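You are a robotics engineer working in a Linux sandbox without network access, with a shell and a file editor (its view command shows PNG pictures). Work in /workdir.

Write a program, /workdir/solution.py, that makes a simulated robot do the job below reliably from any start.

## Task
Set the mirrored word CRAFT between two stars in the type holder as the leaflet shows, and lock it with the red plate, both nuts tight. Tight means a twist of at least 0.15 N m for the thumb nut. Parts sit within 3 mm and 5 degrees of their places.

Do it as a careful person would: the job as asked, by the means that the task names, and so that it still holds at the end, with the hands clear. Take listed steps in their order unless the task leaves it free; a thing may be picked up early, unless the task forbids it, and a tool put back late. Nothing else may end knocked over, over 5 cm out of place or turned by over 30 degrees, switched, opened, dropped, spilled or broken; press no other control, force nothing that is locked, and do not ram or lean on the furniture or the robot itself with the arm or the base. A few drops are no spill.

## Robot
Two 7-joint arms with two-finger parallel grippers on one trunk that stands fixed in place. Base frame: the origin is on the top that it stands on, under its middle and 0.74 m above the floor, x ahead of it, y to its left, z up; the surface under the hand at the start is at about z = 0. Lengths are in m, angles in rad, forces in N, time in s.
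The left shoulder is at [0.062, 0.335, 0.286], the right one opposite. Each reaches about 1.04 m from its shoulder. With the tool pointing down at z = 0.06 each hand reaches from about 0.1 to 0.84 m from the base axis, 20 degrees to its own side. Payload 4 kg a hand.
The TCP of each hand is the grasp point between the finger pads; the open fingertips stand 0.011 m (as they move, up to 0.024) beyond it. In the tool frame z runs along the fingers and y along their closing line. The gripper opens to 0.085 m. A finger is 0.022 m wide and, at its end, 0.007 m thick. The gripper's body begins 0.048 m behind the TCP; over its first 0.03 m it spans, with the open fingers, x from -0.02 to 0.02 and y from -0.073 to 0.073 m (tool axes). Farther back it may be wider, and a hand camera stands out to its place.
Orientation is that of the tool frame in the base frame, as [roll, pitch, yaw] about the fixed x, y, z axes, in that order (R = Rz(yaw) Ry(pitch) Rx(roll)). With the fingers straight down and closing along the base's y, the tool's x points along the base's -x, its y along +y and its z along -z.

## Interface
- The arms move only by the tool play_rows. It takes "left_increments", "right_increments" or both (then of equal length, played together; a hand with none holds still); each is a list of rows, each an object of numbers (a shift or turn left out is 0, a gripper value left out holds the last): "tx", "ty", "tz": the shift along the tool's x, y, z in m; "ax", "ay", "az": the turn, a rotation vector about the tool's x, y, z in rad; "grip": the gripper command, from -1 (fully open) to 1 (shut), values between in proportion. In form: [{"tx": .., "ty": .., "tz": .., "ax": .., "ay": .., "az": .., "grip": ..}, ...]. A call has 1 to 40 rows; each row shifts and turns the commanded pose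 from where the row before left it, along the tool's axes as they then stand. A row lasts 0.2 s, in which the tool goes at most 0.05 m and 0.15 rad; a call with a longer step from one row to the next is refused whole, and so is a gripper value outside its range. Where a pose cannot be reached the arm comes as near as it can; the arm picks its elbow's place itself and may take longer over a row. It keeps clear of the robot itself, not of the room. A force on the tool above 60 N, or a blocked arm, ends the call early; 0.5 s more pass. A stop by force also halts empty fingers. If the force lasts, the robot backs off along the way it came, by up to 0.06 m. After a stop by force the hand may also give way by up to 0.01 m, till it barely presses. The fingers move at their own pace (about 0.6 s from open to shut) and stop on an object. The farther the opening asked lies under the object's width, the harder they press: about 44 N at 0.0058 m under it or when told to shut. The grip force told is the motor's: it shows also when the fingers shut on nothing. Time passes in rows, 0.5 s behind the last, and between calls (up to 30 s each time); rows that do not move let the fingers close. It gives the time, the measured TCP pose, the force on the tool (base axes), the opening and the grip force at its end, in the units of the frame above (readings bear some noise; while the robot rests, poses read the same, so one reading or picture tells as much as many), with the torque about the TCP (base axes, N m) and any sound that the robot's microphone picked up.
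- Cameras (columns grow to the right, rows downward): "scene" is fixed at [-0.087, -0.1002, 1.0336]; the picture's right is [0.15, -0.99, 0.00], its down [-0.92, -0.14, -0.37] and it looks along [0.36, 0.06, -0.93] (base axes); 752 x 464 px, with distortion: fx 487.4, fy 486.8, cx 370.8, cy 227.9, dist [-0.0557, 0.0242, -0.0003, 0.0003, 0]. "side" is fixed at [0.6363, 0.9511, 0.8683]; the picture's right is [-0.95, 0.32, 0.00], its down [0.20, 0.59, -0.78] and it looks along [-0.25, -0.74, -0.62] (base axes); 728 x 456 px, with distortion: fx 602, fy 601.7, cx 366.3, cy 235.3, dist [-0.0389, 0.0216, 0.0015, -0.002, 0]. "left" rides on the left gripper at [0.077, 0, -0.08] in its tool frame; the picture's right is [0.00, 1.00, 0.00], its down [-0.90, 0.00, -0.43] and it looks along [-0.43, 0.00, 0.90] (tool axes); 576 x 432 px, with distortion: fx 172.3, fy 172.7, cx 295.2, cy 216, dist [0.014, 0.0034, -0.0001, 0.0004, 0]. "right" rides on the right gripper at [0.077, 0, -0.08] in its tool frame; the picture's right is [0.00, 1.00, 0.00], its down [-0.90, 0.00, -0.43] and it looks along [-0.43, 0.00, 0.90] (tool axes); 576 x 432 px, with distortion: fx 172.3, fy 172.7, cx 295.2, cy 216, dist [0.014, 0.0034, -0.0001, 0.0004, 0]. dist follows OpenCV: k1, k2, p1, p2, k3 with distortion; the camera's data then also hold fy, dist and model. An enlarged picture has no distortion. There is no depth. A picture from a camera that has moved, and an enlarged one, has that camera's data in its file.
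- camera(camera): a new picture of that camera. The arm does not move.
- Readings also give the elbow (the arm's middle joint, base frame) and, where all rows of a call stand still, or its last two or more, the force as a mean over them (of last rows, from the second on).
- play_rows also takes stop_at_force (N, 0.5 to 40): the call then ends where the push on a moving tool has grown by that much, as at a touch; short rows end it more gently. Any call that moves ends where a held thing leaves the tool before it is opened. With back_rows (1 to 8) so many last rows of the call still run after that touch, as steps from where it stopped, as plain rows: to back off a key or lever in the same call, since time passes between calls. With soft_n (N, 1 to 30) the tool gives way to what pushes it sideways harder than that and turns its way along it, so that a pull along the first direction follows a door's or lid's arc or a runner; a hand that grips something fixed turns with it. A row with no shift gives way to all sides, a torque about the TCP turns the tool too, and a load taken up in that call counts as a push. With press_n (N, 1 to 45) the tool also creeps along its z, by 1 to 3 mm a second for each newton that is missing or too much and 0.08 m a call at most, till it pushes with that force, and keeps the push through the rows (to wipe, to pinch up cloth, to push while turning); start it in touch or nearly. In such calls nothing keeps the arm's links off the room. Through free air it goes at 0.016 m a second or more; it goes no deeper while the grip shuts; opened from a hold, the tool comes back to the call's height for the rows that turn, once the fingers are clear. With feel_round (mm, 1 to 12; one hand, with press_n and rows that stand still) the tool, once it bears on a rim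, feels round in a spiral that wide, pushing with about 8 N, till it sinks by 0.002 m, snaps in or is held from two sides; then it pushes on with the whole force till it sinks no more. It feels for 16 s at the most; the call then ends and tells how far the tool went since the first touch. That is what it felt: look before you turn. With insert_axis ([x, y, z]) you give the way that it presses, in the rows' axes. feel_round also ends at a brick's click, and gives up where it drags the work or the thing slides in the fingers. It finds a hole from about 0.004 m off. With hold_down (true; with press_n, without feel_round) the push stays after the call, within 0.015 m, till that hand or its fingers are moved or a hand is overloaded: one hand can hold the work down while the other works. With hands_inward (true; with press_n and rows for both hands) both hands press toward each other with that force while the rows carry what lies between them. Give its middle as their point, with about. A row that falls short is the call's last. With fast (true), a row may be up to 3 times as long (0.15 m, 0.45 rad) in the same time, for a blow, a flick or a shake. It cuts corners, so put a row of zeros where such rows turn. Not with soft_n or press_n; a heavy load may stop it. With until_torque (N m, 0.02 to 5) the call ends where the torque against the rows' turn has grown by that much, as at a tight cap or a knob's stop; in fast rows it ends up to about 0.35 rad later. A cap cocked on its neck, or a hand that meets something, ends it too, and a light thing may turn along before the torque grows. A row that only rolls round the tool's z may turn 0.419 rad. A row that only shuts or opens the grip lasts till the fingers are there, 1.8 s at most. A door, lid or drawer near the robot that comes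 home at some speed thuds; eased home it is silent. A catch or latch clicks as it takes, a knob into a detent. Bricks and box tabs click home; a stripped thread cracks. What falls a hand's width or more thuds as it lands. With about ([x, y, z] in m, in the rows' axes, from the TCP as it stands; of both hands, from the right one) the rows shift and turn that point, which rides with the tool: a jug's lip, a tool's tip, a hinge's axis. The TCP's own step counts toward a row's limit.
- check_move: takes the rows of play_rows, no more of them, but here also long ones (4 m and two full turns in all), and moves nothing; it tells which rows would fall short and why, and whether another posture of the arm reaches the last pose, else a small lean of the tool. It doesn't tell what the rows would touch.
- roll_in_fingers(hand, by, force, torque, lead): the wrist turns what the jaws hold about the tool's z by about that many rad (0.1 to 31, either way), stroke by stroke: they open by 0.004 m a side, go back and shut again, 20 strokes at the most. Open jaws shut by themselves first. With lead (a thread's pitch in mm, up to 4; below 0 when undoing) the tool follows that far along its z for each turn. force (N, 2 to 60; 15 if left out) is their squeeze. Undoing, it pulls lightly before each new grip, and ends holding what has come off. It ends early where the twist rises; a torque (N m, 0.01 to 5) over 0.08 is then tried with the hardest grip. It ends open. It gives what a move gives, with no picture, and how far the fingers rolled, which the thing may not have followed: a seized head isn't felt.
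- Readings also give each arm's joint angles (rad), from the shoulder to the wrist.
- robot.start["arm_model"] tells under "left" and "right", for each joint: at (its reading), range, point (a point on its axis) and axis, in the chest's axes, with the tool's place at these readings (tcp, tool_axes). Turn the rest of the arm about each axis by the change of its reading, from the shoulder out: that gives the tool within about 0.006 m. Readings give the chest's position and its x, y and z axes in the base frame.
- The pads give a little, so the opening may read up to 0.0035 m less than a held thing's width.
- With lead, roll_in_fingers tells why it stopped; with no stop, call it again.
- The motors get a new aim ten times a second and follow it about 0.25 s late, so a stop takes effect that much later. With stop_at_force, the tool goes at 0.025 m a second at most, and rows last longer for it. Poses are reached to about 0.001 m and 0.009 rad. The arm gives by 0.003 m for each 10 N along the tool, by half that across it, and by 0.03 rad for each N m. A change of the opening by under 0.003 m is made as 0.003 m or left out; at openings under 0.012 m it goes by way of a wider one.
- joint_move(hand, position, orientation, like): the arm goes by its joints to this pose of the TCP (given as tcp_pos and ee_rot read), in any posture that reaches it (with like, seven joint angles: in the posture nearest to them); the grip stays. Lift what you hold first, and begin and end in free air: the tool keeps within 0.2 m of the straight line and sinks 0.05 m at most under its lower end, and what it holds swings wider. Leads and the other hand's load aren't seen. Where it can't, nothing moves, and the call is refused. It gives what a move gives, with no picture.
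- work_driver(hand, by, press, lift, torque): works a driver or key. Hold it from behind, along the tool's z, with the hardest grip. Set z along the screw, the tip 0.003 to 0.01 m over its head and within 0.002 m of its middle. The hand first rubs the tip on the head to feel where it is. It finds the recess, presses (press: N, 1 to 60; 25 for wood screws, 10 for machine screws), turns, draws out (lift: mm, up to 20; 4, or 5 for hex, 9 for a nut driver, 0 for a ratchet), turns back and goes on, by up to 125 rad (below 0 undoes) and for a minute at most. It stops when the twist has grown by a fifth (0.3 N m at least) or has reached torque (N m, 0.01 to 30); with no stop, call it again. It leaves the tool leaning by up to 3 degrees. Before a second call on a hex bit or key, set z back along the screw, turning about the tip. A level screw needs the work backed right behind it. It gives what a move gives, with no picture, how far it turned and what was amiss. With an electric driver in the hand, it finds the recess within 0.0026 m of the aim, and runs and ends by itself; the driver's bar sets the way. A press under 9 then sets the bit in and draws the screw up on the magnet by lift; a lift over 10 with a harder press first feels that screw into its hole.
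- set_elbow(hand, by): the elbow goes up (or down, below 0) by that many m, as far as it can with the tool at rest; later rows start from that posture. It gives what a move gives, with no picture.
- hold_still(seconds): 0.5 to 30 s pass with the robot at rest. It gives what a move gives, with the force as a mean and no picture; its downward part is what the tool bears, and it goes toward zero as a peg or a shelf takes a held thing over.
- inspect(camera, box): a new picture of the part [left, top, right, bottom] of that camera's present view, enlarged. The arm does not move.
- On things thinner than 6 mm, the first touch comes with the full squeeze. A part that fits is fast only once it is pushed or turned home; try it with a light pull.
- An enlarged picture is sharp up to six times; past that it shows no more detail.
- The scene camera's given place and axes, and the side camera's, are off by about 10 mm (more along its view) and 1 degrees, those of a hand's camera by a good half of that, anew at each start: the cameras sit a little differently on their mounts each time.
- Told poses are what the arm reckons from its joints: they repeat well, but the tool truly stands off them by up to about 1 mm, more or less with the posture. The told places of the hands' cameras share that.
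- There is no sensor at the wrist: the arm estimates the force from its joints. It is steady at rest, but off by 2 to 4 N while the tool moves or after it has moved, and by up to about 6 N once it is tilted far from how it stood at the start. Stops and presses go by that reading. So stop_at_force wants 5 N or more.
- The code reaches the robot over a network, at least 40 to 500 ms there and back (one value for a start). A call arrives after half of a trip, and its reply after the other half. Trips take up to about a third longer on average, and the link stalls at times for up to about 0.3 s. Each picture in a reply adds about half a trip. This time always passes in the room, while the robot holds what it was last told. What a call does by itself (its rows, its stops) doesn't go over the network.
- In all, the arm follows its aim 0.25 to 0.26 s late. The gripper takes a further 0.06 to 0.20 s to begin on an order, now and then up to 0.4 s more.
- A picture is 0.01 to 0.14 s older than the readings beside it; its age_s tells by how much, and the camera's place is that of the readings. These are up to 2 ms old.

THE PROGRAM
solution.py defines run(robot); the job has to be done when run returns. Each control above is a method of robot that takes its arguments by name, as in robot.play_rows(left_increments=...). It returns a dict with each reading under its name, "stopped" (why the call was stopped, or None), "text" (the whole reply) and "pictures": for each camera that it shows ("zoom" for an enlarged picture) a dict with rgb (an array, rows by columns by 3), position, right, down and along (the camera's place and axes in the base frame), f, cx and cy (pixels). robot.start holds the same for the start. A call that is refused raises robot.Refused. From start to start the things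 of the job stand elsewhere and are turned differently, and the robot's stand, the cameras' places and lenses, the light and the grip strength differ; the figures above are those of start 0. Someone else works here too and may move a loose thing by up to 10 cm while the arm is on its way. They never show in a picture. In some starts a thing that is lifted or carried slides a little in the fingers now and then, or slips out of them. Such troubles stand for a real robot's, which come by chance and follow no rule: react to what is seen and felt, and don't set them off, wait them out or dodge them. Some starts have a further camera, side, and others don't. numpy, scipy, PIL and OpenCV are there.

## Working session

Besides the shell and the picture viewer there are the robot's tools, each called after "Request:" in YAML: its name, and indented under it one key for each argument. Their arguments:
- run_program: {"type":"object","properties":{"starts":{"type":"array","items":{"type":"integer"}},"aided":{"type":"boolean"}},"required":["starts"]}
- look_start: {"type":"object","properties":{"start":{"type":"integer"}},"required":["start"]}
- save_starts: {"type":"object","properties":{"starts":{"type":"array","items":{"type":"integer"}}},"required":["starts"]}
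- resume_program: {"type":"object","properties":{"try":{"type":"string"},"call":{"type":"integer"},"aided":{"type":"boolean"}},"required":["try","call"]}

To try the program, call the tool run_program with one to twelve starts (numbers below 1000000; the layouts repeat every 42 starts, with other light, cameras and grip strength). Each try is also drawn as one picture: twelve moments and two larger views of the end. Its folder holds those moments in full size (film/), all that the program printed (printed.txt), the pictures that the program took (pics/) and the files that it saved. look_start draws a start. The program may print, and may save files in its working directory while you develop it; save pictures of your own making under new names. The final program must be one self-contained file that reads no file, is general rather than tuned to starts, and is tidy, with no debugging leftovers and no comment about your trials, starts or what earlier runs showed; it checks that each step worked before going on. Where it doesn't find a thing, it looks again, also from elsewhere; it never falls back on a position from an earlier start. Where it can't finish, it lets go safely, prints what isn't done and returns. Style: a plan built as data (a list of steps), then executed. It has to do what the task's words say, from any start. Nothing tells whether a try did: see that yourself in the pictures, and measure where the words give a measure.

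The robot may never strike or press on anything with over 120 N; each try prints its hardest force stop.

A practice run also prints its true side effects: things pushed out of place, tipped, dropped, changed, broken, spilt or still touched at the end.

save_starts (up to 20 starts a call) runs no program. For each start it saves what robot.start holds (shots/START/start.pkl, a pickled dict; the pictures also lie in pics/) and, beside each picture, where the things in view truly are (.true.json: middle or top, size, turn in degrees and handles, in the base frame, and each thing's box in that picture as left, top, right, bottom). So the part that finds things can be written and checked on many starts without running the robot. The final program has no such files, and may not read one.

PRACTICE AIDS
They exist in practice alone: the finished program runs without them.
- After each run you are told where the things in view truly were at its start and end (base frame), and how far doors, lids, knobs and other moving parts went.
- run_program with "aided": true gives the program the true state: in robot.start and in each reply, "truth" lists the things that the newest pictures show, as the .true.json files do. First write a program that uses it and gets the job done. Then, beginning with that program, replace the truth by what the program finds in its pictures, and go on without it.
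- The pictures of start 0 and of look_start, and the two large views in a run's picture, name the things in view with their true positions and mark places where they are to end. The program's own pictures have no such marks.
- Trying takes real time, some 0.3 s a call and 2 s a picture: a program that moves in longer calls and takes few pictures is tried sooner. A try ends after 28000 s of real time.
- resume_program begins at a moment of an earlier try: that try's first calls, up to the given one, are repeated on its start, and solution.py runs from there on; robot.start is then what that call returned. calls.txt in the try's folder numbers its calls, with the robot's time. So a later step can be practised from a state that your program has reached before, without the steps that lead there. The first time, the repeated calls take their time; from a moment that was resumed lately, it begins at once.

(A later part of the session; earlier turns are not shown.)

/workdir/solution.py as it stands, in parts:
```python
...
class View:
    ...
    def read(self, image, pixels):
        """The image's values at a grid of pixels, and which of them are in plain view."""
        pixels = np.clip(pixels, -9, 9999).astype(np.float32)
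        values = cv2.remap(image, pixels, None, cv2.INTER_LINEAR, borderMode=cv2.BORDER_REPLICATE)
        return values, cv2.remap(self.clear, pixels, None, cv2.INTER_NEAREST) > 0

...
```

View /tmp/m1.png

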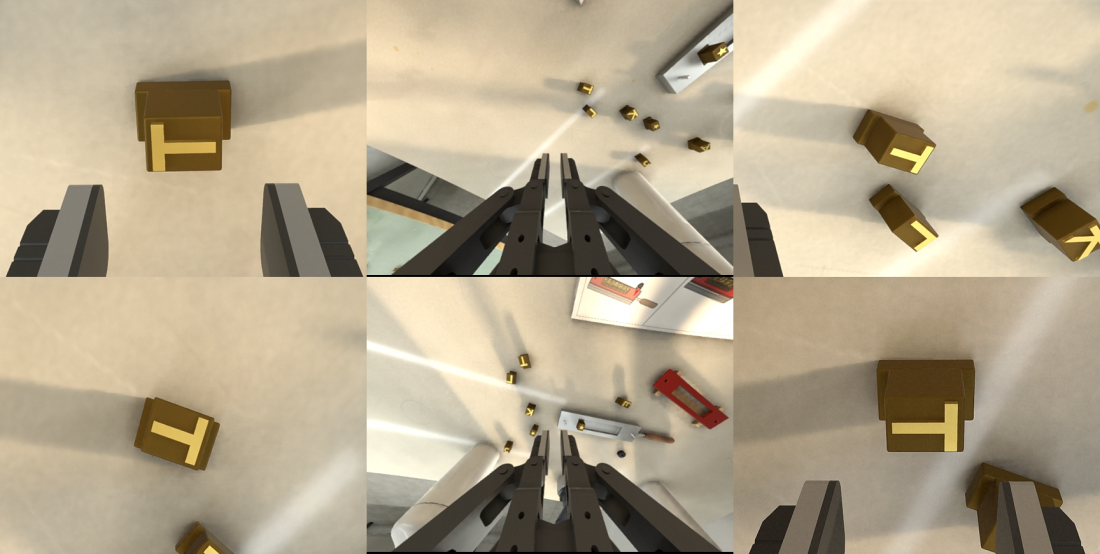

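Request:
run_program:
  starts: [4058,4059,4061,4062,4066,4068,4071,4072,4073,4048,4057,4069]

```text
start 4058: the program ran to its end; ended at 1095 s after 684 calls; force stops 0; side effects: none; picture: runs/056_start4058/film.png
truly, at the start (base frame, m): type holder middle [0.498, -0.027, 0.019], turned 174.0 degrees; star type block middle [0.383, 0.143, 0.014], turned 100.0 degrees; letter t type block middle [0.754, 0.097, 0.014], turned -117.0 degrees; letter f type block middle [0.749, 0.201, 0.014], turned -156.0 degrees; letter a type block middle [0.563, 0.089, 0.014], turned 175.0 degrees; letter r type block middle [0.717, -0.103, 0.014], turned -52.0 degrees; letter c type block middle [0.65, 0.207, 0.014], turned -79.0 degrees; star type block middle [0.681, 0.151, 0.014], turned -123.0 degrees; keeper plate middle [0.29, -0.128, 0.015], turned 180.0 degrees; thumb nut middle [0.476, 0.166, 0.006], turned 14.0 degrees; thumb nut middle [0.209, 0.006, 0.006], turned 23.0 degrees; plate rest middle [0.29, -0.128, 0.006], turned 180.0 degrees; leaflet middle [0.608, -0.362, 0.133], turned -172.0 degrees; letter k type block middle [0.71, -0.02, 0.014], turned 177.0 degrees
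truly, at the end (base frame, m): type holder middle [0.498, -0.026, 0.019], turned 173.0 degrees; star type block middle [0.615, -0.04, 0.026], turned 174.0 degrees; letter t type block middle [0.598, -0.038, 0.026], turned 174.0 degrees; letter f type block middle [0.581, -0.036, 0.026], turned 174.0 degrees; letter a type block middle [0.562, -0.034, 0.026], turned 174.0 degrees; letter r type block middle [0.541, -0.031, 0.026], turned 174.0 degrees; letter c type block middle [0.521, -0.029, 0.026], turned 173.0 degrees; star type block middle [0.504, -0.027, 0.026], turned 174.0 degrees; keeper plate middle [0.559, -0.033, 0.023], turned -6.0 degrees; thumb nut middle [0.66, -0.045, 0.032], turned -59.0 degrees; thumb nut middle [0.457, -0.022, 0.032], turned -170.0 degrees; leaflet middle [0.608, -0.362, 0.133], turned -172.0 degrees; plate rest middle [0.29, -0.128, 0.006], turned 180.0 degrees
Done: find the leaflet
Done: find the parts
Done: set block 1, *
Done: set block 2, T
Done: set block 3, F
Done: set block 4, A
Done: set block 5, R
Done: set block 6, C
Done: set block 7, *
Done: lay the plate on
Done: put a nut on the stud at the free end
Done: tighten the nut at the free end
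Done: put a nut on the stud at the handle
Done: tighten the nut at the handle
Done: take the hands away

start 4059: the program ran to its end; ended at 1155 s after 684 calls; force stops 0; side effects: none; picture: runs/056_start4059/film.png
truly, at the start (base frame, m): type holder middle [0.328, -0.043, 0.019], turned -92.0 degrees; star type block middle [0.206, 0.226, 0.014], turned -109.0 degrees; letter t type block middle [0.586, 0.255, 0.014], turned 60.0 degrees; letter f type block middle [0.215, -0.07, 0.014], turned 173.0 degrees; letter a type block middle [0.255, 0.213, 0.014], turned 96.0 degrees; letter r type block middle [0.259, -0.098, 0.014], turned -60.0 degrees; letter c type block middle [0.398, -0.045, 0.014], turned 37.0 degrees; star type block middle [0.103, 0.224, 0.014], turned 155.0 degrees; keeper plate middle [0.429, -0.216, 0.015], turned -90.0 degrees; thumb nut middle [0.209, -0.126, 0.006], turned -154.0 degrees; thumb nut middle [0.279, -0.281, 0.006], turned -85.0 degrees; plate rest middle [0.429, -0.216, 0.006], turned -90.0 degrees; leaflet middle [0.621, -0.003, 0.133], turned -82.0 degrees; letter l type block middle [0.39, 0.27, 0.014], turned -87.0 degrees; letter k type block middle [0.32, 0.21, 0.014], turned -93.0 degrees
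truly, at the end (base frame, m): type holder middle [0.328, -0.042, 0.019], turned -92.0 degrees; star type block middle [0.332, 0.076, 0.026], turned -92.0 degrees; letter t type block middle [0.331, 0.059, 0.026], turned -92.0 degrees; letter f type block middle [0.331, 0.041, 0.026], turned -92.0 degrees; letter a type block middle [0.33, 0.022, 0.026], turned -92.0 degrees; letter r type block middle [0.329, 0.001, 0.026], turned -92.0 degrees; letter c type block middle [0.329, -0.019, 0.026], turned -92.0 degrees; star type block middle [0.329, -0.037, 0.026], turned -92.0 degrees; keeper plate middle [0.33, 0.019, 0.023], turned 88.0 degrees; thumb nut middle [0.327, -0.083, 0.032], turned 102.0 degrees; thumb nut middle [0.334, 0.121, 0.032], turned 171.0 degrees; letter l type block middle [0.39, 0.27, 0.014], turned -87.0 degrees; letter k type block middle [0.32, 0.21, 0.014], turned -93.0 degrees
Done: find the leaflet
Done: find the parts
Done: set block 1, *
Done: set block 2, T
Done: set block 3, F
Done: set block 4, A
Done: set block 5, R
Setback in 'set block 6, C': the C slipped out of the fingers
Done: find the parts
Done: stand up what has fallen
Done: set block 6, C
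Done: set block 7, *
Done: lay the plate on
Done: put a nut on the stud at the free end
Done: tighten the nut at the free end
Done: put a nut on the stud at the handle
Done: tighten the nut at the handle
Done: take the hands away

start 4061: the program ran to its end; ended at 1144 s after 804 calls; force stops 0; side effects: none; picture: runs/056_start4061/film.png
truly, at the start (base frame, m): type holder middle [0.325, -0.113, 0.019], turned -92.0 degrees; star type block middle [0.182, -0.138, 0.014], turned -113.0 degrees; letter t type block middle [0.441, 0.318, 0.014], turned 178.0 degrees; letter f type block middle [0.253, 0.305, 0.014], turned -120.0 degrees; letter a type block middle [0.5, -0.087, 0.014], turned 154.0 degrees; letter r type block middle [0.179, 0.076, 0.014], turned 153.0 degrees; letter c type block middle [0.305, 0.117, 0.014], turned -108.0 degrees; star type block middle [0.527, 0.076, 0.014], turned -9.0 degrees; keeper plate middle [0.469, -0.236, 0.015], turned -120.0 degrees; thumb nut middle [0.237, -0.101, 0.006], turned 103.0 degrees; thumb nut middle [0.164, -0.288, 0.006], turned -69.0 degrees; plate rest middle [0.469, -0.236, 0.006], turned -120.0 degrees; letter l type block middle [0.39, 0.22, 0.014], turned -87.0 degrees; letter k type block middle [0.32, 0.16, 0.014], turned -93.0 degrees; leaflet middle [0.683, -0.092, 0.133], turned -87.0 degrees
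truly, at the end (base frame, m): type holder middle [0.325, -0.112, 0.019], turned -92.0 degrees; star type block middle [0.325, -0.107, 0.026], turned -92.0 degrees; letter t type block middle [0.329, -0.012, 0.026], turned -92.0 degrees; letter f type block middle [0.328, -0.029, 0.026], turned -92.0 degrees; letter a type block middle [0.327, -0.049, 0.026], turned -92.0 degrees; letter r type block middle [0.327, -0.07, 0.026], turned -92.0 degrees; letter c type block middle [0.326, -0.089, 0.026], turned -92.0 degrees; star type block middle [0.329, 0.005, 0.026], turned -92.0 degrees; keeper plate middle [0.328, -0.051, 0.023], turned -92.0 degrees; thumb nut middle [0.331, 0.051, 0.032], turned 8.0 degrees; thumb nut middle [0.323, -0.153, 0.032], turned -171.0 degrees; letter l type block middle [0.39, 0.22, 0.014], turned -87.0 degrees
Done: find the leaflet
Done: find the parts
Done: set block 1, *
Done: set block 2, T
Done: set block 3, F
Done: set block 4, A
Setback in 'set block 5, R': the R slipped out of the fingers
Done: find the parts
Done: stand up what has fallen
Done: find the parts
Done: stand up what has fallen
Done: find the parts
Done: set block 5, R
Done: set block 6, C
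Done: set block 7, *
Setback in 'lay the plate on': the plate slipped out of the fingers
Done: find the parts
Done: lay the plate on
Done: put a nut on the stud at the free end
Done: tighten the nut at the free end
Done: put a nut on the stud at the handle
Done: tighten the nut at the handle
Done: take the hands away

start 4062: the program ran to its end; ended at 1036 s after 657 calls; force stops 0; side effects: none; picture: runs/056_start4062/film.png
truly, at the start (base frame, m): type holder middle [0.277, -0.039, 0.019], turned -91.0 degrees; star type block middle [0.262, 0.195, 0.014], turned -138.0 degrees; letter t type block middle [0.329, 0.181, 0.014], turned 147.0 degrees; letter f type block middle [0.348, 0.064, 0.014], turned -141.0 degrees; letter a type block middle [0.207, 0.361, 0.014], turned -106.0 degrees; letter r type block middle [0.229, 0.429, 0.014], turned -90.0 degrees; letter c type block middle [0.089, 0.085, 0.014], turned 7.0 degrees; star type block middle [0.172, 0.413, 0.014], turned 102.0 degrees; keeper plate middle [0.395, -0.162, 0.015], turned -98.0 degrees; thumb nut middle [0.143, -0.105, 0.006], turned -97.0 degrees; thumb nut middle [0.109, -0.211, 0.006], turned 85.0 degrees; plate rest middle [0.395, -0.162, 0.006], turned -98.0 degrees; leaflet middle [0.579, 0.091, 0.133], turned -97.0 degrees; letter l type block middle [0.34, 0.32, 0.014], turned -87.0 degrees; letter k type block middle [0.27, 0.26, 0.014], turned -93.0 degrees
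truly, at the end (base frame, m): type holder middle [0.277, -0.039, 0.019], turned -91.0 degrees; star type block middle [0.279, 0.079, 0.026], turned -91.0 degrees; letter t type block middle [0.279, 0.062, 0.026], turned -91.0 degrees; letter f type block middle [0.279, 0.045, 0.026], turned -91.0 degrees; letter a type block middle [0.278, 0.025, 0.026], turned -91.0 degrees; letter r type block middle [0.278, 0.004, 0.026], turned -91.0 degrees; letter c type block middle [0.277, -0.015, 0.026], turned -91.0 degrees; star type block middle [0.276, -0.034, 0.026], turned -91.0 degrees; keeper plate middle [0.278, 0.022, 0.023], turned -91.0 degrees; thumb nut middle [0.28, 0.124, 0.032], turned 136.0 degrees; thumb nut middle [0.276, -0.08, 0.032], turned -12.0 degrees; letter l type block middle [0.34, 0.32, 0.014], turned -87.0 degrees; letter k type block middle [0.27, 0.26, 0.014], turned -93.0 degrees; washi tape middle [0.685, -0.6, 0.008], turned -79.0 degrees
Done: find the leaflet
Done: find the parts
Done: set block 1, *
Done: set block 2, T
Done: set block 3, F
Done: set block 4, A
Done: set block 5, R
Done: set block 6, C
Done: set block 7, *
Done: lay the plate on
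Done: put a nut on the stud at the free end
Done: tighten the nut at the free end
Done: put a nut on the stud at the handle
Done: tighten the nut at the handle
Done: take the hands away

start 4066: the program ran to its end; ended at 1000 s after 711 calls; force stops 0; side effects: none; picture: runs/056_start4066/film.png
truly, at the start (base frame, m): type holder middle [0.291, -0.02, 0.019], turned -93.0 degrees; star type block middle [0.189, 0.076, 0.014], turned 81.0 degrees; letter t type block middle [0.016, 0.163, 0.014], turned -149.0 degrees; letter f type block middle [0.096, 0.181, 0.014], turned -81.0 degrees; letter a type block middle [0.18, -0.045, 0.014], turned 105.0 degrees; letter r type block middle [0.437, 0.314, 0.014], turned -37.0 degrees; letter c type block middle [0.184, 0.505, 0.014], turned -19.0 degrees; star type block middle [0.235, 0.447, 0.014], turned 71.0 degrees; keeper plate middle [0.38, -0.122, 0.015], turned -88.0 degrees; thumb nut middle [0.128, -0.052, 0.006], turned 67.0 degrees; thumb nut middle [0.115, -0.209, 0.006], turned 36.0 degrees; letter l type block middle [0.34, 0.32, 0.014], turned -87.0 degrees; leaflet middle [0.554, -0.001, 0.133], turned -94.0 degrees; letter k type block middle [0.27, 0.26, 0.014], turned -93.0 degrees; plate rest middle [0.38, -0.122, 0.006], turned -88.0 degrees
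truly, at the end (base frame, m): type holder middle [0.292, -0.02, 0.019], turned -93.0 degrees; star type block middle [0.298, 0.098, 0.026], turned -93.0 degrees; letter t type block middle [0.296, 0.081, 0.026], turned -93.0 degrees; letter f type block middle [0.296, 0.064, 0.026], turned -93.0 degrees; letter a type block middle [0.294, 0.044, 0.026], turned -93.0 degrees; letter r type block middle [0.294, 0.023, 0.026], turned -93.0 degrees; letter c type block middle [0.293, 0.004, 0.026], turned -93.0 degrees; star type block middle [0.292, -0.014, 0.026], turned -93.0 degrees; keeper plate middle [0.294, 0.041, 0.023], turned 87.0 degrees; thumb nut middle [0.3, 0.143, 0.032], turned -5.0 degrees; thumb nut middle [0.289, -0.061, 0.032], turned -67.0 degrees; letter l type block middle [0.34, 0.32, 0.014], turned -87.0 degrees; letter k type block middle [0.27, 0.26, 0.014], turned -93.0 degrees; washi tape middle [0.685, -0.6, 0.008], turned -79.0 degrees
Done: find the leaflet
Done: find the parts
Done: set block 1, *
Setback in 'set block 2, T': the left arm finds no free way
Done: find the parts
Done: set block 2, T
Done: set block 3, F
Done: set block 4, A
Done: set block 5, R
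Done: set block 6, C
Done: set block 7, *
Done: lay the plate on
Done: put a nut on the stud at the free end
Done: tighten the nut at the free end
Done: put a nut on the stud at the handle
Done: tighten the nut at the handle
Done: take the hands away

start 4068: the program ran to its end; ended at 982 s after 683 calls; force stops 0; side effects: none; picture: runs/056_start4068/film.png
truly, at the start (base frame, m): type holder middle [0.348, -0.145, 0.019], turned -90.0 degrees; star type block middle [0.172, 0.319, 0.014], turned -134.0 degrees; letter t type block middle [0.466, -0.003, 0.014], turned -140.0 degrees; letter f type block middle [0.293, 0.074, 0.014], turned 130.0 degrees; letter a type block middle [0.235, -0.109, 0.014], turned -109.0 degrees; letter r type block middle [0.184, -0.024, 0.014], turned -146.0 degrees; letter c type block middle [0.286, -0.031, 0.014], turned 75.0 degrees; star type block middle [0.377, 0.164, 0.014], turned -63.0 degrees; keeper plate middle [0.476, -0.26, 0.015], turned -83.0 degrees; thumb nut middle [0.129, -0.083, 0.006], turned -28.0 degrees; thumb nut middle [0.124, -0.275, 0.006], turned 138.0 degrees; leaflet middle [0.649, 0.073, 0.133], turned -85.0 degrees; plate rest middle [0.476, -0.26, 0.006], turned -83.0 degrees; eraser middle [0.72, -0.55, 0.006], turned -104.0 degrees; letter l type block middle [0.39, 0.22, 0.014], turned -87.0 degrees; letter k type block middle [0.32, 0.16, 0.014], turned -93.0 degrees
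truly, at the end (base frame, m): type holder middle [0.348, -0.143, 0.019], turned -90.0 degrees; star type block middle [0.348, -0.138, 0.026], turned -89.0 degrees; letter t type block middle [0.347, -0.042, 0.026], turned -90.0 degrees; letter f type block middle [0.347, -0.059, 0.026], turned -90.0 degrees; letter a type block middle [0.347, -0.079, 0.026], turned -90.0 degrees; letter r type block middle [0.347, -0.1, 0.026], turned -90.0 degrees; letter c type block middle [0.348, -0.119, 0.026], turned -90.0 degrees; star type block middle [0.347, -0.025, 0.026], turned -90.0 degrees; keeper plate middle [0.348, -0.081, 0.023], turned 90.0 degrees; thumb nut middle [0.347, 0.02, 0.032], turned -11.0 degrees; thumb nut middle [0.348, -0.184, 0.032], turned -173.0 degrees; plate rest middle [0.476, -0.26, 0.006], turned -83.0 degrees; letter l type block middle [0.39, 0.22, 0.014], turned -87.0 degrees
Done: find the leaflet
Done: find the parts
Setback in 'set block 1, *': the right arm does not see the * where it was
Done: find the parts
Done: set block 1, *
Done: set block 2, T
Done: set block 3, F
Done: set block 4, A
Done: set block 5, R
Done: set block 6, C
Done: set block 7, *
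Done: lay the plate on
Done: put a nut on the stud at the free end
Done: tighten the nut at the free end
Setback in 'put a nut on the stud at the handle': the nut slipped out of the fingers
Done: find the parts
Done: put a nut on the stud at the handle
Done: tighten the nut at the handle
Done: take the hands away

start 4071: the program ran to its end; ended at 933 s after 632 calls; force stops 0; side effects: none; picture: runs/056_start4071/film.png
truly, at the start (base frame, m): type holder middle [0.342, -0.187, 0.019], turned -94.0 degrees; star type block middle [0.221, -0.075, 0.014], turned -126.0 degrees; letter t type block middle [0.443, 0.099, 0.014], turned 30.0 degrees; letter f type block middle [0.271, 0.091, 0.014], turned 95.0 degrees; letter a type block middle [0.421, 0.243, 0.014], turned -175.0 degrees; letter r type block middle [0.392, 0.041, 0.014], turned 93.0 degrees; letter c type block middle [0.448, -0.048, 0.014], turned 160.0 degrees; star type block middle [0.203, -0.015, 0.014], turned 93.0 degrees; keeper plate middle [0.468, -0.243, 0.015], turned -97.0 degrees; thumb nut middle [0.236, -0.278, 0.006], turned 8.0 degrees; thumb nut middle [0.272, -0.428, 0.006], turned -110.0 degrees; letter l type block middle [0.39, 0.17, 0.014], turned -87.0 degrees; leaflet middle [0.685, -0.04, 0.133], turned -91.0 degrees; letter k type block middle [0.32, 0.11, 0.014], turned -93.0 degrees; plate rest middle [0.468, -0.243, 0.006], turned -97.0 degrees; eraser middle [0.72, -0.6, 0.006], turned -104.0 degrees
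truly, at the end (base frame, m): type holder middle [0.342, -0.187, 0.019], turned -94.0 degrees; star type block middle [0.352, -0.069, 0.026], turned -94.0 degrees; letter t type block middle [0.35, -0.086, 0.026], turned -94.0 degrees; letter f type block middle [0.349, -0.104, 0.026], turned -94.0 degrees; letter a type block middle [0.347, -0.123, 0.026], turned -94.0 degrees; letter r type block middle [0.346, -0.144, 0.026], turned -94.0 degrees; letter c type block middle [0.344, -0.163, 0.026], turned -94.0 degrees; star type block middle [0.343, -0.181, 0.026], turned -94.0 degrees; keeper plate middle [0.348, -0.126, 0.023], turned 86.0 degrees; thumb nut middle [0.355, -0.024, 0.032], turned -104.0 degrees; thumb nut middle [0.339, -0.228, 0.032], turned 141.0 degrees
Done: find the leaflet
Done: find the parts
Done: set block 1, *
Done: set block 2, T
Done: set block 3, F
Done: set block 4, A
Done: set block 5, R
Done: set block 6, C
Done: set block 7, *
Done: lay the plate on
Done: put a nut on the stud at the free end
Done: tighten the nut at the free end
Done: put a nut on the stud at the handle
Done: tighten the nut at the handle
Done: take the hands away

start 4072: the program ran to its end; ended at 936 s after 700 calls; force stops 0; side effects: none; picture: runs/056_start4072/film.png
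truly, at the start (base frame, m): type holder middle [0.362, -0.085, 0.019], turned 4.0 degrees; star type block middle [0.4, 0.41, 0.014], turned 99.0 degrees; letter t type block middle [0.451, 0.233, 0.014], turned -80.0 degrees; letter f type block middle [0.414, 0.026, 0.014], turned -64.0 degrees; letter a type block middle [0.244, 0.318, 0.014], turned 104.0 degrees; letter r type block middle [0.179, 0.067, 0.014], turned -83.0 degrees; letter c type block middle [0.488, 0.166, 0.014], turned -52.0 degrees; star type block middle [0.337, 0.05, 0.014], turned 7.0 degrees; keeper plate middle [0.35, -0.333, 0.015], turned -59.0 degrees; thumb nut middle [0.185, -0.161, 0.006], turned 57.0 degrees; thumb nut middle [0.127, -0.221, 0.006], turned -108.0 degrees; letter l type block middle [0.39, 0.22, 0.014], turned -87.0 degrees; letter k type block middle [0.32, 0.16, 0.014], turned -93.0 degrees; plate rest middle [0.35, -0.333, 0.006], turned -59.0 degrees; leaflet middle [0.674, 0.037, 0.133], turned -93.0 degrees
truly, at the end (base frame, m): type holder middle [0.363, -0.085, 0.019], turned 4.0 degrees; star type block middle [0.358, -0.085, 0.026], turned 4.0 degrees; letter t type block middle [0.262, -0.092, 0.026], turned 4.0 degrees; letter f type block middle [0.279, -0.091, 0.026], turned 4.0 degrees; letter a type block middle [0.299, -0.089, 0.026], turned 4.0 degrees; letter r type block middle [0.32, -0.088, 0.026], turned 4.0 degrees; letter c type block middle [0.339, -0.087, 0.026], turned 4.0 degrees; star type block middle [0.245, -0.093, 0.026], turned 4.0 degrees; keeper plate middle [0.302, -0.09, 0.023], turned 4.0 degrees; thumb nut middle [0.2, -0.096, 0.032], turned 50.0 degrees; thumb nut middle [0.403, -0.082, 0.032], turned -119.0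 degrees; plate rest middle [0.35, -0.333, 0.006], turned -59.0 degrees; letter l type block middle [0.39, 0.22, 0.014], turned -87.0 degrees
Done: find the leaflet
Done: find the parts
Done: set block 1, *
Done: set block 2, T
Setback in 'set block 3, F': the F slipped out of the fingers
Done: find the parts
Done: set block 3, F
Done: set block 4, A
Done: set block 5, R
Done: set block 6, C
Setback in 'set block 7, *': the * slipped out of the fingers
Done: find the parts
Done: set block 7, *
Setback in 'lay the plate on': the plate slipped out of the fingers
Setback in 'find the parts': the left arm did not get where it was sent
Done: find the parts
Done: lay the plate on
Done: put a nut on the stud at the free end
Done: tighten the nut at the free end
Done: put a nut on the stud at the handle
Done: tighten the nut at the handle
Done: take the hands away

start 4073: the program ran to its end; ended at 929 s after 641 calls; force stops 0; side effects: none; picture: runs/056_start4073/film.png
truly, at the start (base frame, m): type holder middle [0.322, 0.03, 0.019], turned 81.0 degrees; star type block middle [0.461, 0.191, 0.014], turned -84.0 degrees; letter t type block middle [0.341, 0.365, 0.014], turned 22.0 degrees; letter f type block middle [0.136, 0.113, 0.014], turned 162.0 degrees; letter a type block middle [0.479, 0.469, 0.014], turned -151.0 degrees; letter r type block middle [0.167, 0.269, 0.014], turned 134.0 degrees; letter c type block middle [0.224, 0.065, 0.014], turned 92.0 degrees; star type block middle [0.448, 0.035, 0.014], turned 136.0 degrees; keeper plate middle [0.457, -0.119, 0.015], turned -90.0 degrees; thumb nut middle [0.175, -0.03, 0.006], turned -97.0 degrees; thumb nut middle [0.143, -0.186, 0.006], turned 169.0 degrees; letter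 l type block middle [0.39, 0.32, 0.014], turned -87.0 degrees; leaflet middle [0.654, 0.159, 0.133], turned -102.0 degrees; plate rest middle [0.457, -0.119, 0.006], turned -90.0 degrees; letter k type block middle [0.32, 0.26, 0.014], turned -93.0 degrees
truly, at the end (base frame, m): type holder middle [0.322, 0.029, 0.019], turned 81.0 degrees; star type block middle [0.321, 0.024, 0.026], turned 81.0 degrees; letter t type block middle [0.306, -0.07, 0.026], turned 81.0 degrees; letter f type block middle [0.309, -0.053, 0.026], turned 81.0 degrees; letter a type block middle [0.312, -0.034, 0.026], turned 81.0 degrees; letter r type block middle [0.315, -0.013, 0.026], turned 81.0 degrees; letter c type block middle [0.318, 0.006, 0.026], turned 81.0 degrees; star type block middle [0.304, -0.087, 0.026], turned 81.0 degrees; keeper plate middle [0.313, -0.031, 0.023], turned 81.0 degrees; thumb nut middle [0.329, 0.07, 0.032], turned -119.0 degrees; thumb nut middle [0.296, -0.132, 0.032], turned 0.0 degrees; letter l type block middle [0.39, 0.32, 0.014], turned -87.0 degrees; letter k type block middle [0.32, 0.26, 0.014], turned -93.0 degrees
Done: find the leaflet
Setback in 'find the parts': block * is no longer where it was
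Done: find the parts
Done: set block 1, *
Done: set block 2, T
Done: set block 3, F
Done: set block 4, A
Done: set block 5, R
Done: set block 6, C
Done: set block 7, *
Done: lay the plate on
Done: put a nut on the stud at the free end
Done: tighten the nut at the free end
Done: put a nut on the stud at the handle
Done: tighten the nut at the handle
Done: take the hands away

start 4048: the program ran to its end; ended at 2024 s after 1273 calls; force stops 0; side effects: none; picture: runs/056_start4048/film.png
truly, at the start (base frame, m): type holder middle [0.697, 0.033, 0.019], turned 6.0 degrees; star type block middle [0.539, -0.044, 0.014], turned 75.0 degrees; letter t type block middle [0.321, 0.035, 0.014], turned -75.0 degrees; letter f type block middle [0.369, 0.175, 0.014], turned -166.0 degrees; letter a type block middle [0.419, 0.107, 0.014], turned 34.0 degrees; letter r type block middle [0.444, -0.015, 0.014], turned -173.0 degrees; letter c type block middle [0.316, -0.146, 0.014], turned -153.0 degrees; star type block middle [0.545, -0.127, 0.014], turned 86.0 degrees; keeper plate middle [0.74, 0.142, 0.015], turned 4.0 degrees; thumb nut middle [0.608, -0.085, 0.006], turned 97.0 degrees; thumb nut middle [0.925, -0.005, 0.006], turned -14.0 degrees; letter l type block middle [0.33, 0.09, 0.014], turned 3.0 degrees; leaflet middle [0.601, 0.342, 0.133], turned 4.0 degrees; letter k type block middle [0.39, 0.02, 0.014], turned -3.0 degrees; plate rest middle [0.74, 0.142, 0.006], turned 4.0 degrees
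truly, at the end (base frame, m): type holder middle [0.67, 0.048, 0.019], turned 6.0 degrees; star type block middle [0.552, 0.036, 0.026], turned 6.0 degrees; letter t type block middle [0.569, 0.038, 0.026], turned 6.0 degrees; letter f type block middle [0.587, 0.04, 0.026], turned 6.0 degrees; letter a type block middle [0.606, 0.042, 0.026], turned 6.0 degrees; letter r type block middle [0.627, 0.044, 0.026], turned 6.0 degrees; letter c type block middle [0.646, 0.046, 0.026], turned 6.0 degrees; star type block middle [0.664, 0.048, 0.026], turned 6.0 degrees; keeper plate middle [0.609, 0.043, 0.023], turned 6.0 degrees; thumb nut middle [0.507, 0.032, 0.032], turned 94.0 degrees; thumb nut middle [0.71, 0.053, 0.032], turned -26.0 degrees; leaflet middle [0.601, 0.342, 0.133], turned 4.0 degrees; letter l type block middle [0.33, 0.09, 0.014], turned 3.0 degrees
Done: find the leaflet
Done: find the parts
Done: draw the holder within reach
Done: set block 1, *
Done: set block 2, T
Setback in 'set block 3, F': the F slipped out of the fingers
Done: find the parts
Done: stand up what has fallen
Done: find the parts
Done: set block 3, F
Done: set block 4, A
Done: set block 5, R
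Done: set block 6, C
Setback in 'set block 7, *': the * slipped out of the fingers
Done: find the parts
Done: set block 7, *
Setback in 'lay the plate on': the plate slipped out of the fingers
Done: find the parts
Done: lay the plate on
Done: put a nut on the stud at the free end
Done: tighten the nut at the free end
Setback in 'put a nut on the stud at the handle': the nut slipped out of the fingers
Setback in 'find the parts': the nut cannot be found
Setback in 'find the parts': the nut cannot be found
Done: find the parts
Done: put a nut on the stud at the handle
Done: tighten the nut at the handle
Done: take the hands away

start 4057: the program ran to its end; ended at 872 s after 669 calls; force stops 0; side effects: none; picture: runs/056_start4057/film.png
truly, at the start (base frame, m): type holder middle [0.344, -0.028, 0.019], turned -90.0 degrees; star type block middle [0.424, -0.015, 0.014], turned -123.0 degrees; letter t type block middle [0.505, 0.173, 0.014], turned 130.0 degrees; letter f type block middle [0.245, 0.001, 0.014], turned -26.0 degrees; letter a type block middle [0.407, 0.151, 0.014], turned -35.0 degrees; letter r type block middle [0.321, 0.405, 0.014], turned -21.0 degrees; letter c type block middle [0.449, 0.07, 0.014], turned 141.0 degrees; star type block middle [0.225, 0.127, 0.014], turned -114.0 degrees; keeper plate middle [0.456, -0.192, 0.015], turned -101.0 degrees; thumb nut middle [0.203, -0.08, 0.006], turned -94.0 degrees; thumb nut middle [0.216, -0.166, 0.006], turned 37.0 degrees; plate rest middle [0.456, -0.192, 0.006], turned -101.0 degrees; letter l type block middle [0.39, 0.27, 0.014], turned -87.0 degrees; letter k type block middle [0.32, 0.21, 0.014], turned -93.0 degrees; leaflet middle [0.664, 0.072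, 0.133], turned -96.0 degrees
truly, at the end (base frame, m): type holder middle [0.345, -0.028, 0.019], turned -90.0 degrees; star type block middle [0.345, 0.09, 0.026], turned -90.0 degrees; letter t type block middle [0.345, 0.073, 0.026], turned -90.0 degrees; letter f type block middle [0.345, 0.055, 0.026], turned -90.0 degrees; letter a type block middle [0.345, 0.036, 0.026], turned -90.0 degrees; letter r type block middle [0.345, 0.015, 0.026], turned -90.0 degrees; letter c type block middle [0.345, -0.005, 0.026], turned -90.0 degrees; star type block middle [0.345, -0.023, 0.026], turned -90.0 degrees; keeper plate middle [0.345, 0.033, 0.023], turned 90.0 degrees; thumb nut middle [0.344, -0.069, 0.032], turned -149.0 degrees; thumb nut middle [0.345, 0.135, 0.032], turned 24.0 degrees; letter l type block middle [0.39, 0.27, 0.014], turned -87.0 degrees; letter k type block middle [0.32, 0.21, 0.014], turned -93.0 degrees
Done: find the leaflet
Done: find the parts
Done: set block 1, *
Done: set block 2, T
Done: set block 3, F
Done: set block 4, A
Done: set block 5, R
Done: set block 6, C
Done: set block 7, *
Done: lay the plate on
Done: put a nut on the stud at the free end
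Done: tighten the nut at the free end
Setback in 'put a nut on the stud at the handle': the nut slipped out of the fingers
Done: find the parts
Setback in 'put a nut on the stud at the handle': the left arm does not see the nut where it was
Done: find the parts
Done: put a nut on the stud at the handle
Done: tighten the nut at the handle
Done: take the hands away

start 4069: the program ran to its end; ended at 1162 s after 750 calls; force stops 0; side effects: none; picture: runs/056_start4069/film.png
truly, at the start (base frame, m): type holder middle [0.313, -0.079, 0.019], turned -90.0 degrees; star type block middle [0.122, 0.049, 0.014], turned 76.0 degrees; letter t type block middle [0.284, 0.32, 0.014], turned -97.0 degrees; letter f type block middle [0.341, 0.16, 0.014], turned 118.0 degrees; letter a type block middle [0.539, 0.253, 0.014], turned -127.0 degrees; letter r type block middle [0.215, -0.059, 0.014], turned 21.0 degrees; letter c type block middle [0.249, 0.197, 0.014], turned 24.0 degrees; star type block middle [0.404, 0.039, 0.014], turned -43.0 degrees; keeper plate middle [0.425, -0.165, 0.015], turned -85.0 degrees; thumb nut middle [0.236, -0.16, 0.006], turned -126.0 degrees; thumb nut middle [0.139, -0.271, 0.006], turned -116.0 degrees; plate rest middle [0.425, -0.165, 0.006], turned -85.0 degrees; letter l type block middle [0.39, 0.27, 0.014], turned -87.0 degrees; leaflet middle [0.654, -0.033, 0.133], turned -104.0 degrees; letter k type block middle [0.32, 0.21, 0.014], turned -93.0 degrees
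truly, at the end (base frame, m): type holder middle [0.314, -0.08, 0.019], turned -89.0 degrees; star type block middle [0.314, -0.075, 0.026], turned -89.0 degrees; letter t type block middle [0.313, 0.021, 0.026], turned -89.0 degrees; letter f type block middle [0.313, 0.004, 0.026], turned -89.0 degrees; letter a type block middle [0.313, -0.016, 0.026], turned -89.0 degrees; letter r type block middle [0.314, -0.037, 0.026], turned -89.0 degrees; letter c type block middle [0.314, -0.056, 0.026], turned -89.0 degrees; star type block middle [0.312, 0.038, 0.026], turned -89.0 degrees; keeper plate middle [0.313, -0.019, 0.023], turned 91.0 degrees; thumb nut middle [0.312, 0.083, 0.032], turned 106.0 degrees; thumb nut middle [0.314, -0.121, 0.032], turned 150.0 degrees; letter l type block middle [0.39, 0.27, 0.014], turned -87.0 degrees; letter k type block middle [0.32, 0.21, 0.014], turned -93.0 degrees
Done: find the leaflet
Setback in 'find the parts': block * is no longer where it was
Done: find the parts
Done: set block 1, *
Setback in 'set block 2, T': the T slipped out of the fingers
Done: find the parts
Setback in 'stand up what has fallen': the T slipped out of the fingers
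Done: find the parts
Done: stand up what has fallen
Done: set block 2, T
Done: set block 3, F
Done: set block 4, A
Done: set block 5, R
Done: set block 6, C
Done: set block 7, *
Done: lay the plate on
Done: put a nut on the stud at the free end
Done: tighten the nut at the free end
Done: put a nut on the stud at the handle
Done: tighten the nut at the handle
Done: take the hands away
```

```bash
cd /workdir; python3 - <<'E'
import re
s=open('dev/chk.py').read()
new='''D={
4033:((332,95,-89),[(330,213),(331,196),(331,179),(332,159),(331,138),(332,119),(332,101),(331,157),(330,258),(333,54)]),
4034:((330,-171,-92),[(335,-53),(334,-70),(333,-87),(333,-107),(332,-128),(331,-148),(330,-166),(333,-110),(337,-8),(328,-212)]),
4036:((279,-52,-86),[(270,65),(272,48),(273,31),(275,11),(276,-10),(277,-29),(279,-48),(275,8),(268,110),(282,-93)]),
4041:((330,-195,-96),[(343,-77),(342,-94),(340,-112),(337,-131),(335,-152),(333,-171),(331,-189),(337,-134),(348,-33),(326,-235)]),
4043:((326,-162,-88),[(322,-44),(323,-61),(323,-78),(324,-98),(325,-119),(325,-138),(326,-158),(324,-101),(321,1),(327,-203)]),
4044:((463,-10,-179),[(581,-8),(564,-9),(547,-9),(527,-10),(506,-9),(487,-10),(468,-10),(525,-10),(626,-8),(422,-10)]),
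4045:((312,18,-15),[(198,48),(215,44),(231,39),(250,34),(271,29),(289,24),(308,19),(253,33),(154,59),(351,7)]),
4047:((411,-18,-178),[(529,-14),(512,-14),(495,-15),(475,-16),(454,-16),(435,-17),(417,-18),(472,-15),(574,-13),(370,-19)]),
4050:((280,11,-99),[(298,127),(296,110),(293,93),(290,74),(287,53),(283,34),(281,15),(290,70),(305,172),(273,-30)]),
4052:((288,85,-89),[(286,203),(286,186),(287,169),(287,149),(287,128),(288,109),(289,91),(287,146),(285,248),(289,44)]),
4054:((334,-102,-86),[(327,16),(328,-1),(329,-19),(330,-38),(332,-59),(333,-79),(334,-96),(330,-41),(324,61),(337,-143)]),
4055:((390,-31,-179),[(508,-31),(491,-31),(473,-30),(454,-31),(433,-31),(413,-31),(396,-32),(451,-31),(553,-30),(349,-32)]),
4058:((498,-26,173),[(615,-40),(598,-38),(581,-36),(562,-34),(541,-31),(521,-29),(504,-27),(559,-33),(660,-45),(457,-22)]),
4059:((328,-42,-92),[(332,76),(331,59),(331,41),(330,22),(329,1),(329,-19),(329,-37),(330,19),(334,121),(327,-83)]),
4061:((325,-112,-92),[(329,5),(329,-12),(328,-29),(327,-49),(327,-70),(326,-89),(325,-107),(328,-51),(331,51),(323,-153)]),
4062:((277,-39,-91),[(279,79),(279,62),(279,45),(278,25),(278,4),(277,-15),(276,-34),(278,22),(280,124),(276,-80)]),
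4066:((292,-20,-93),[(298,98),(296,81),(296,64),(294,44),(294,23),(293,4),(292,-14),(294,41),(300,143),(289,-61)]),
4068:((348,-143,-90),[(347,-25),(347,-42),(347,-59),(347,-79),(347,-100),(348,-119),(348,-138),(348,-81),(347,20),(348,-184)]),
4071:((342,-187,-94),[(352,-69),(350,-86),(349,-104),(347,-123),(346,-144),(344,-163),(343,-181),(348,-126),(355,-24),(339,-228)]),
4072:((363,-85,4),[(245,-93),(262,-92),(279,-91),(299,-89),(320,-88),(339,-87),(358,-85),(302,-90),(200,-96),(403,-82)]),
4073:((322,29,81),[(304,-87),(306,-70),(309,-53),(312,-34),(315,-13),(318,6),(321,24),(313,-31),(296,-132),(329,70)]),
4048:((670,48,6),[(552,36),(569,38),(587,40),(606,42),(627,44),(646,46),(664,48),(609,43),(507,32),(710,53)]),
4057:((345,-28,-90),[(345,90),(345,73),(345,55),(345,36),(345,15),(345,-5),(345,-23),(345,33),(345,135),(344,-69)]),
4069:((314,-80,-89),[(312,38),(313,21),(313,4),(313,-16),(314,-37),(314,-56),(314,-75),(313,-19),(312,83),(314,-121)]),
}
'''
exec(re.sub(r'D=\{.*?\n\}\n',lambda m:new,s,flags=re.S))
E
echo; echo "tries with slips: $(grep -l 'slipped out' runs/05[456]_*/printed.txt | wc -l), slips: $(cat runs/05[456]_*/printed.txt | grep -c 'slipped out')"; grep -l "Not done" runs/05[456]_*/printed.txt; echo "not where seen: $(grep -lE 'no longer where|does not see|did not close' runs/05[456]_*/printed.txt | wc -l)"; cat runs/05[456]_*/printed.txt | grep Setback | sed -E "s/.*': //; s/ (\*|[A-Z]|nut|plate)( |$)/ X /" | sort | uniq -c; md5sum solution.py runs/05[456]_start40{32,33,58}/solution.py 2>/dev/null
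```

```text
4033 axis err -0.2 deg centre from holder middle -61.0 worst 1.5 mm
4034 axis err -0.5 deg centre from holder middle -61.1 worst 1.6 mm
4036 axis err -0.1 deg centre from holder middle -60.6 worst 1.3 mm
4041 axis err -0.2 deg centre from holder middle -61.4 worst 1.5 mm
4043 axis err -0.3 deg centre from holder middle -61.0 worst 1.6 mm
4044 axis err -0.4 deg centre from holder middle -61.0 worst 1.6 mm
4045 axis err 0.2 deg centre from holder middle -61.4 worst 1.4 mm
4047 axis err -0.3 deg centre from holder middle -61.0 worst 1.6 mm
4050 axis err -0.0 deg centre from holder middle -60.7 worst 1.4 mm
4052 axis err 0.1 deg centre from holder middle -61.0 worst 1.6 mm
4054 axis err -0.4 deg centre from holder middle -61.1 worst 1.1 mm
4055 axis err -0.4 deg centre from holder middle -61.0 worst 1.1 mm
4058 axis err 0.5 deg centre from holder middle -61.0 worst 1.5 mm
4059 axis err 0.0 deg centre from holder middle -61.0 worst 1.3 mm
4061 axis err -0.2 deg centre from holder middle -61.0 worst 1.0 mm
4062 axis err -0.1 deg centre from holder middle -61.0 worst 1.6 mm
4066 axis err -0.1 deg centre from holder middle -61.0 worst 1.6 mm
4068 axis err 0.3 deg centre from holder middle -61.0 worst 1.6 mm
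4071 axis err -0.5 deg centre from holder middle -61.2 worst 1.4 mm
4072 axis err -0.1 deg centre from holder middle -61.6 worst 1.2 mm
4073 axis err -0.3 deg centre from holder middle -60.7 worst 1.2 mm
4048 axis err -0.1 deg centre from holder middle -61.7 worst 1.1 mm
4057 axis err -0.3 deg centre from holder middle -61.0 worst 1.2 mm
4069 axis err -0.4 deg centre from holder middle -61.0 worst 1.6 mm

tries with slips: 17, slips: 41
not where seen: 13
      5 block X is no longer where it was
      2 not to be seen: X 
      2 the X cannot be found
      1 the X is upside down
     41 the X slipped out of the fingers
      3 the left arm did not close its fingers on the X 
      2 the left arm did not get where it was sent
      2 the left arm does not see the X where it was
      1 the left arm finds no free way
      3 the right arm does not see the X where it was
4dc14ec1cd106dfe53005e4d1db34552  solution.py
4dc14ec1cd106dfe53005e4d1db34552  runs/054_start4032/solution.py
4dc14ec1cd106dfe53005e4d1db34552  runs/055_start4033/solution.py
4dc14ec1cd106dfe53005e4d1db34552  runs/056_start4058/solution.py
```

View /workdir/runs/056_start4048/film.png

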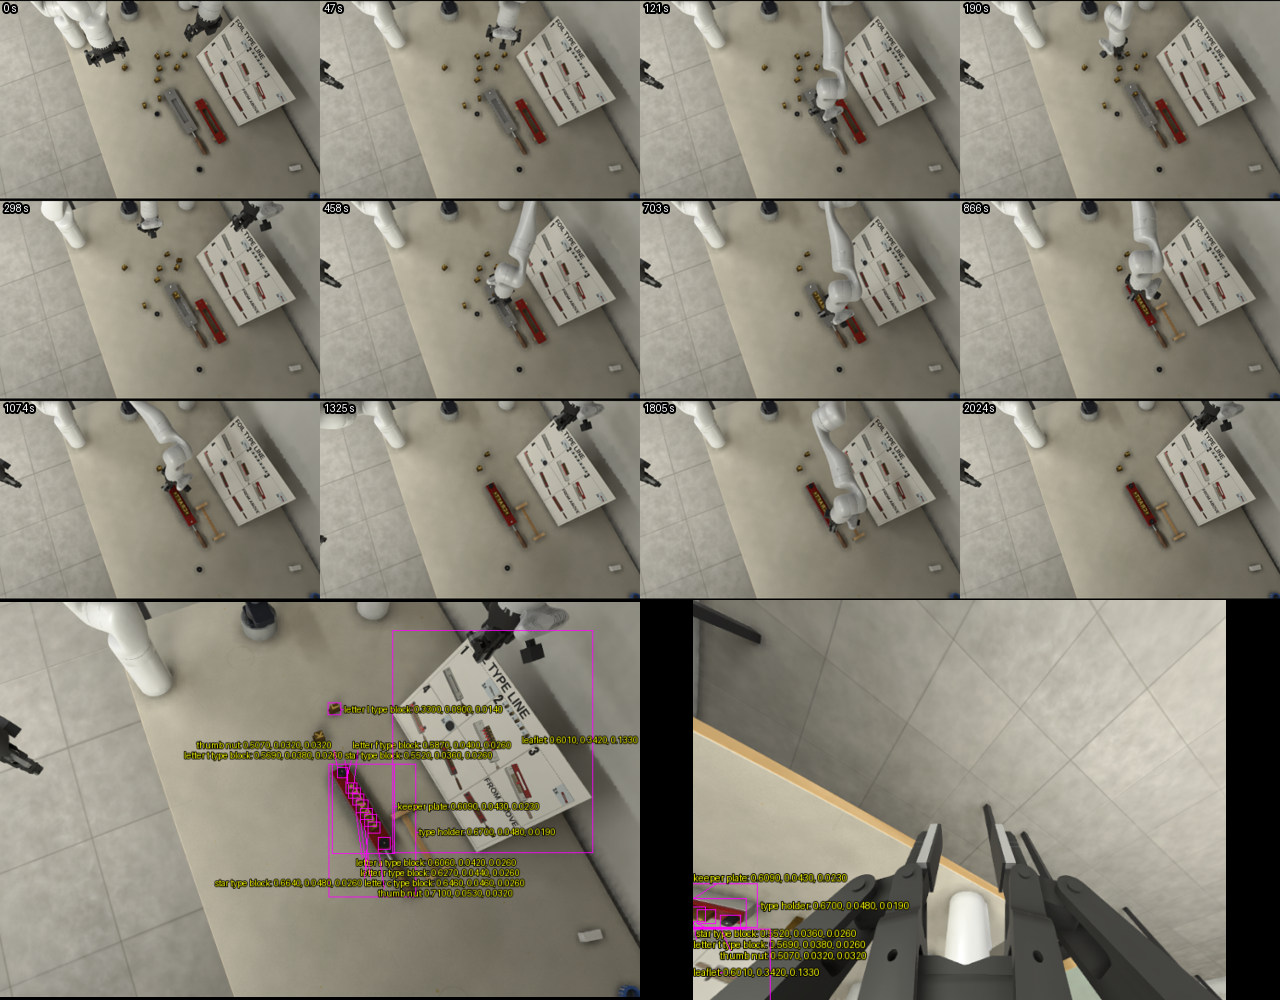

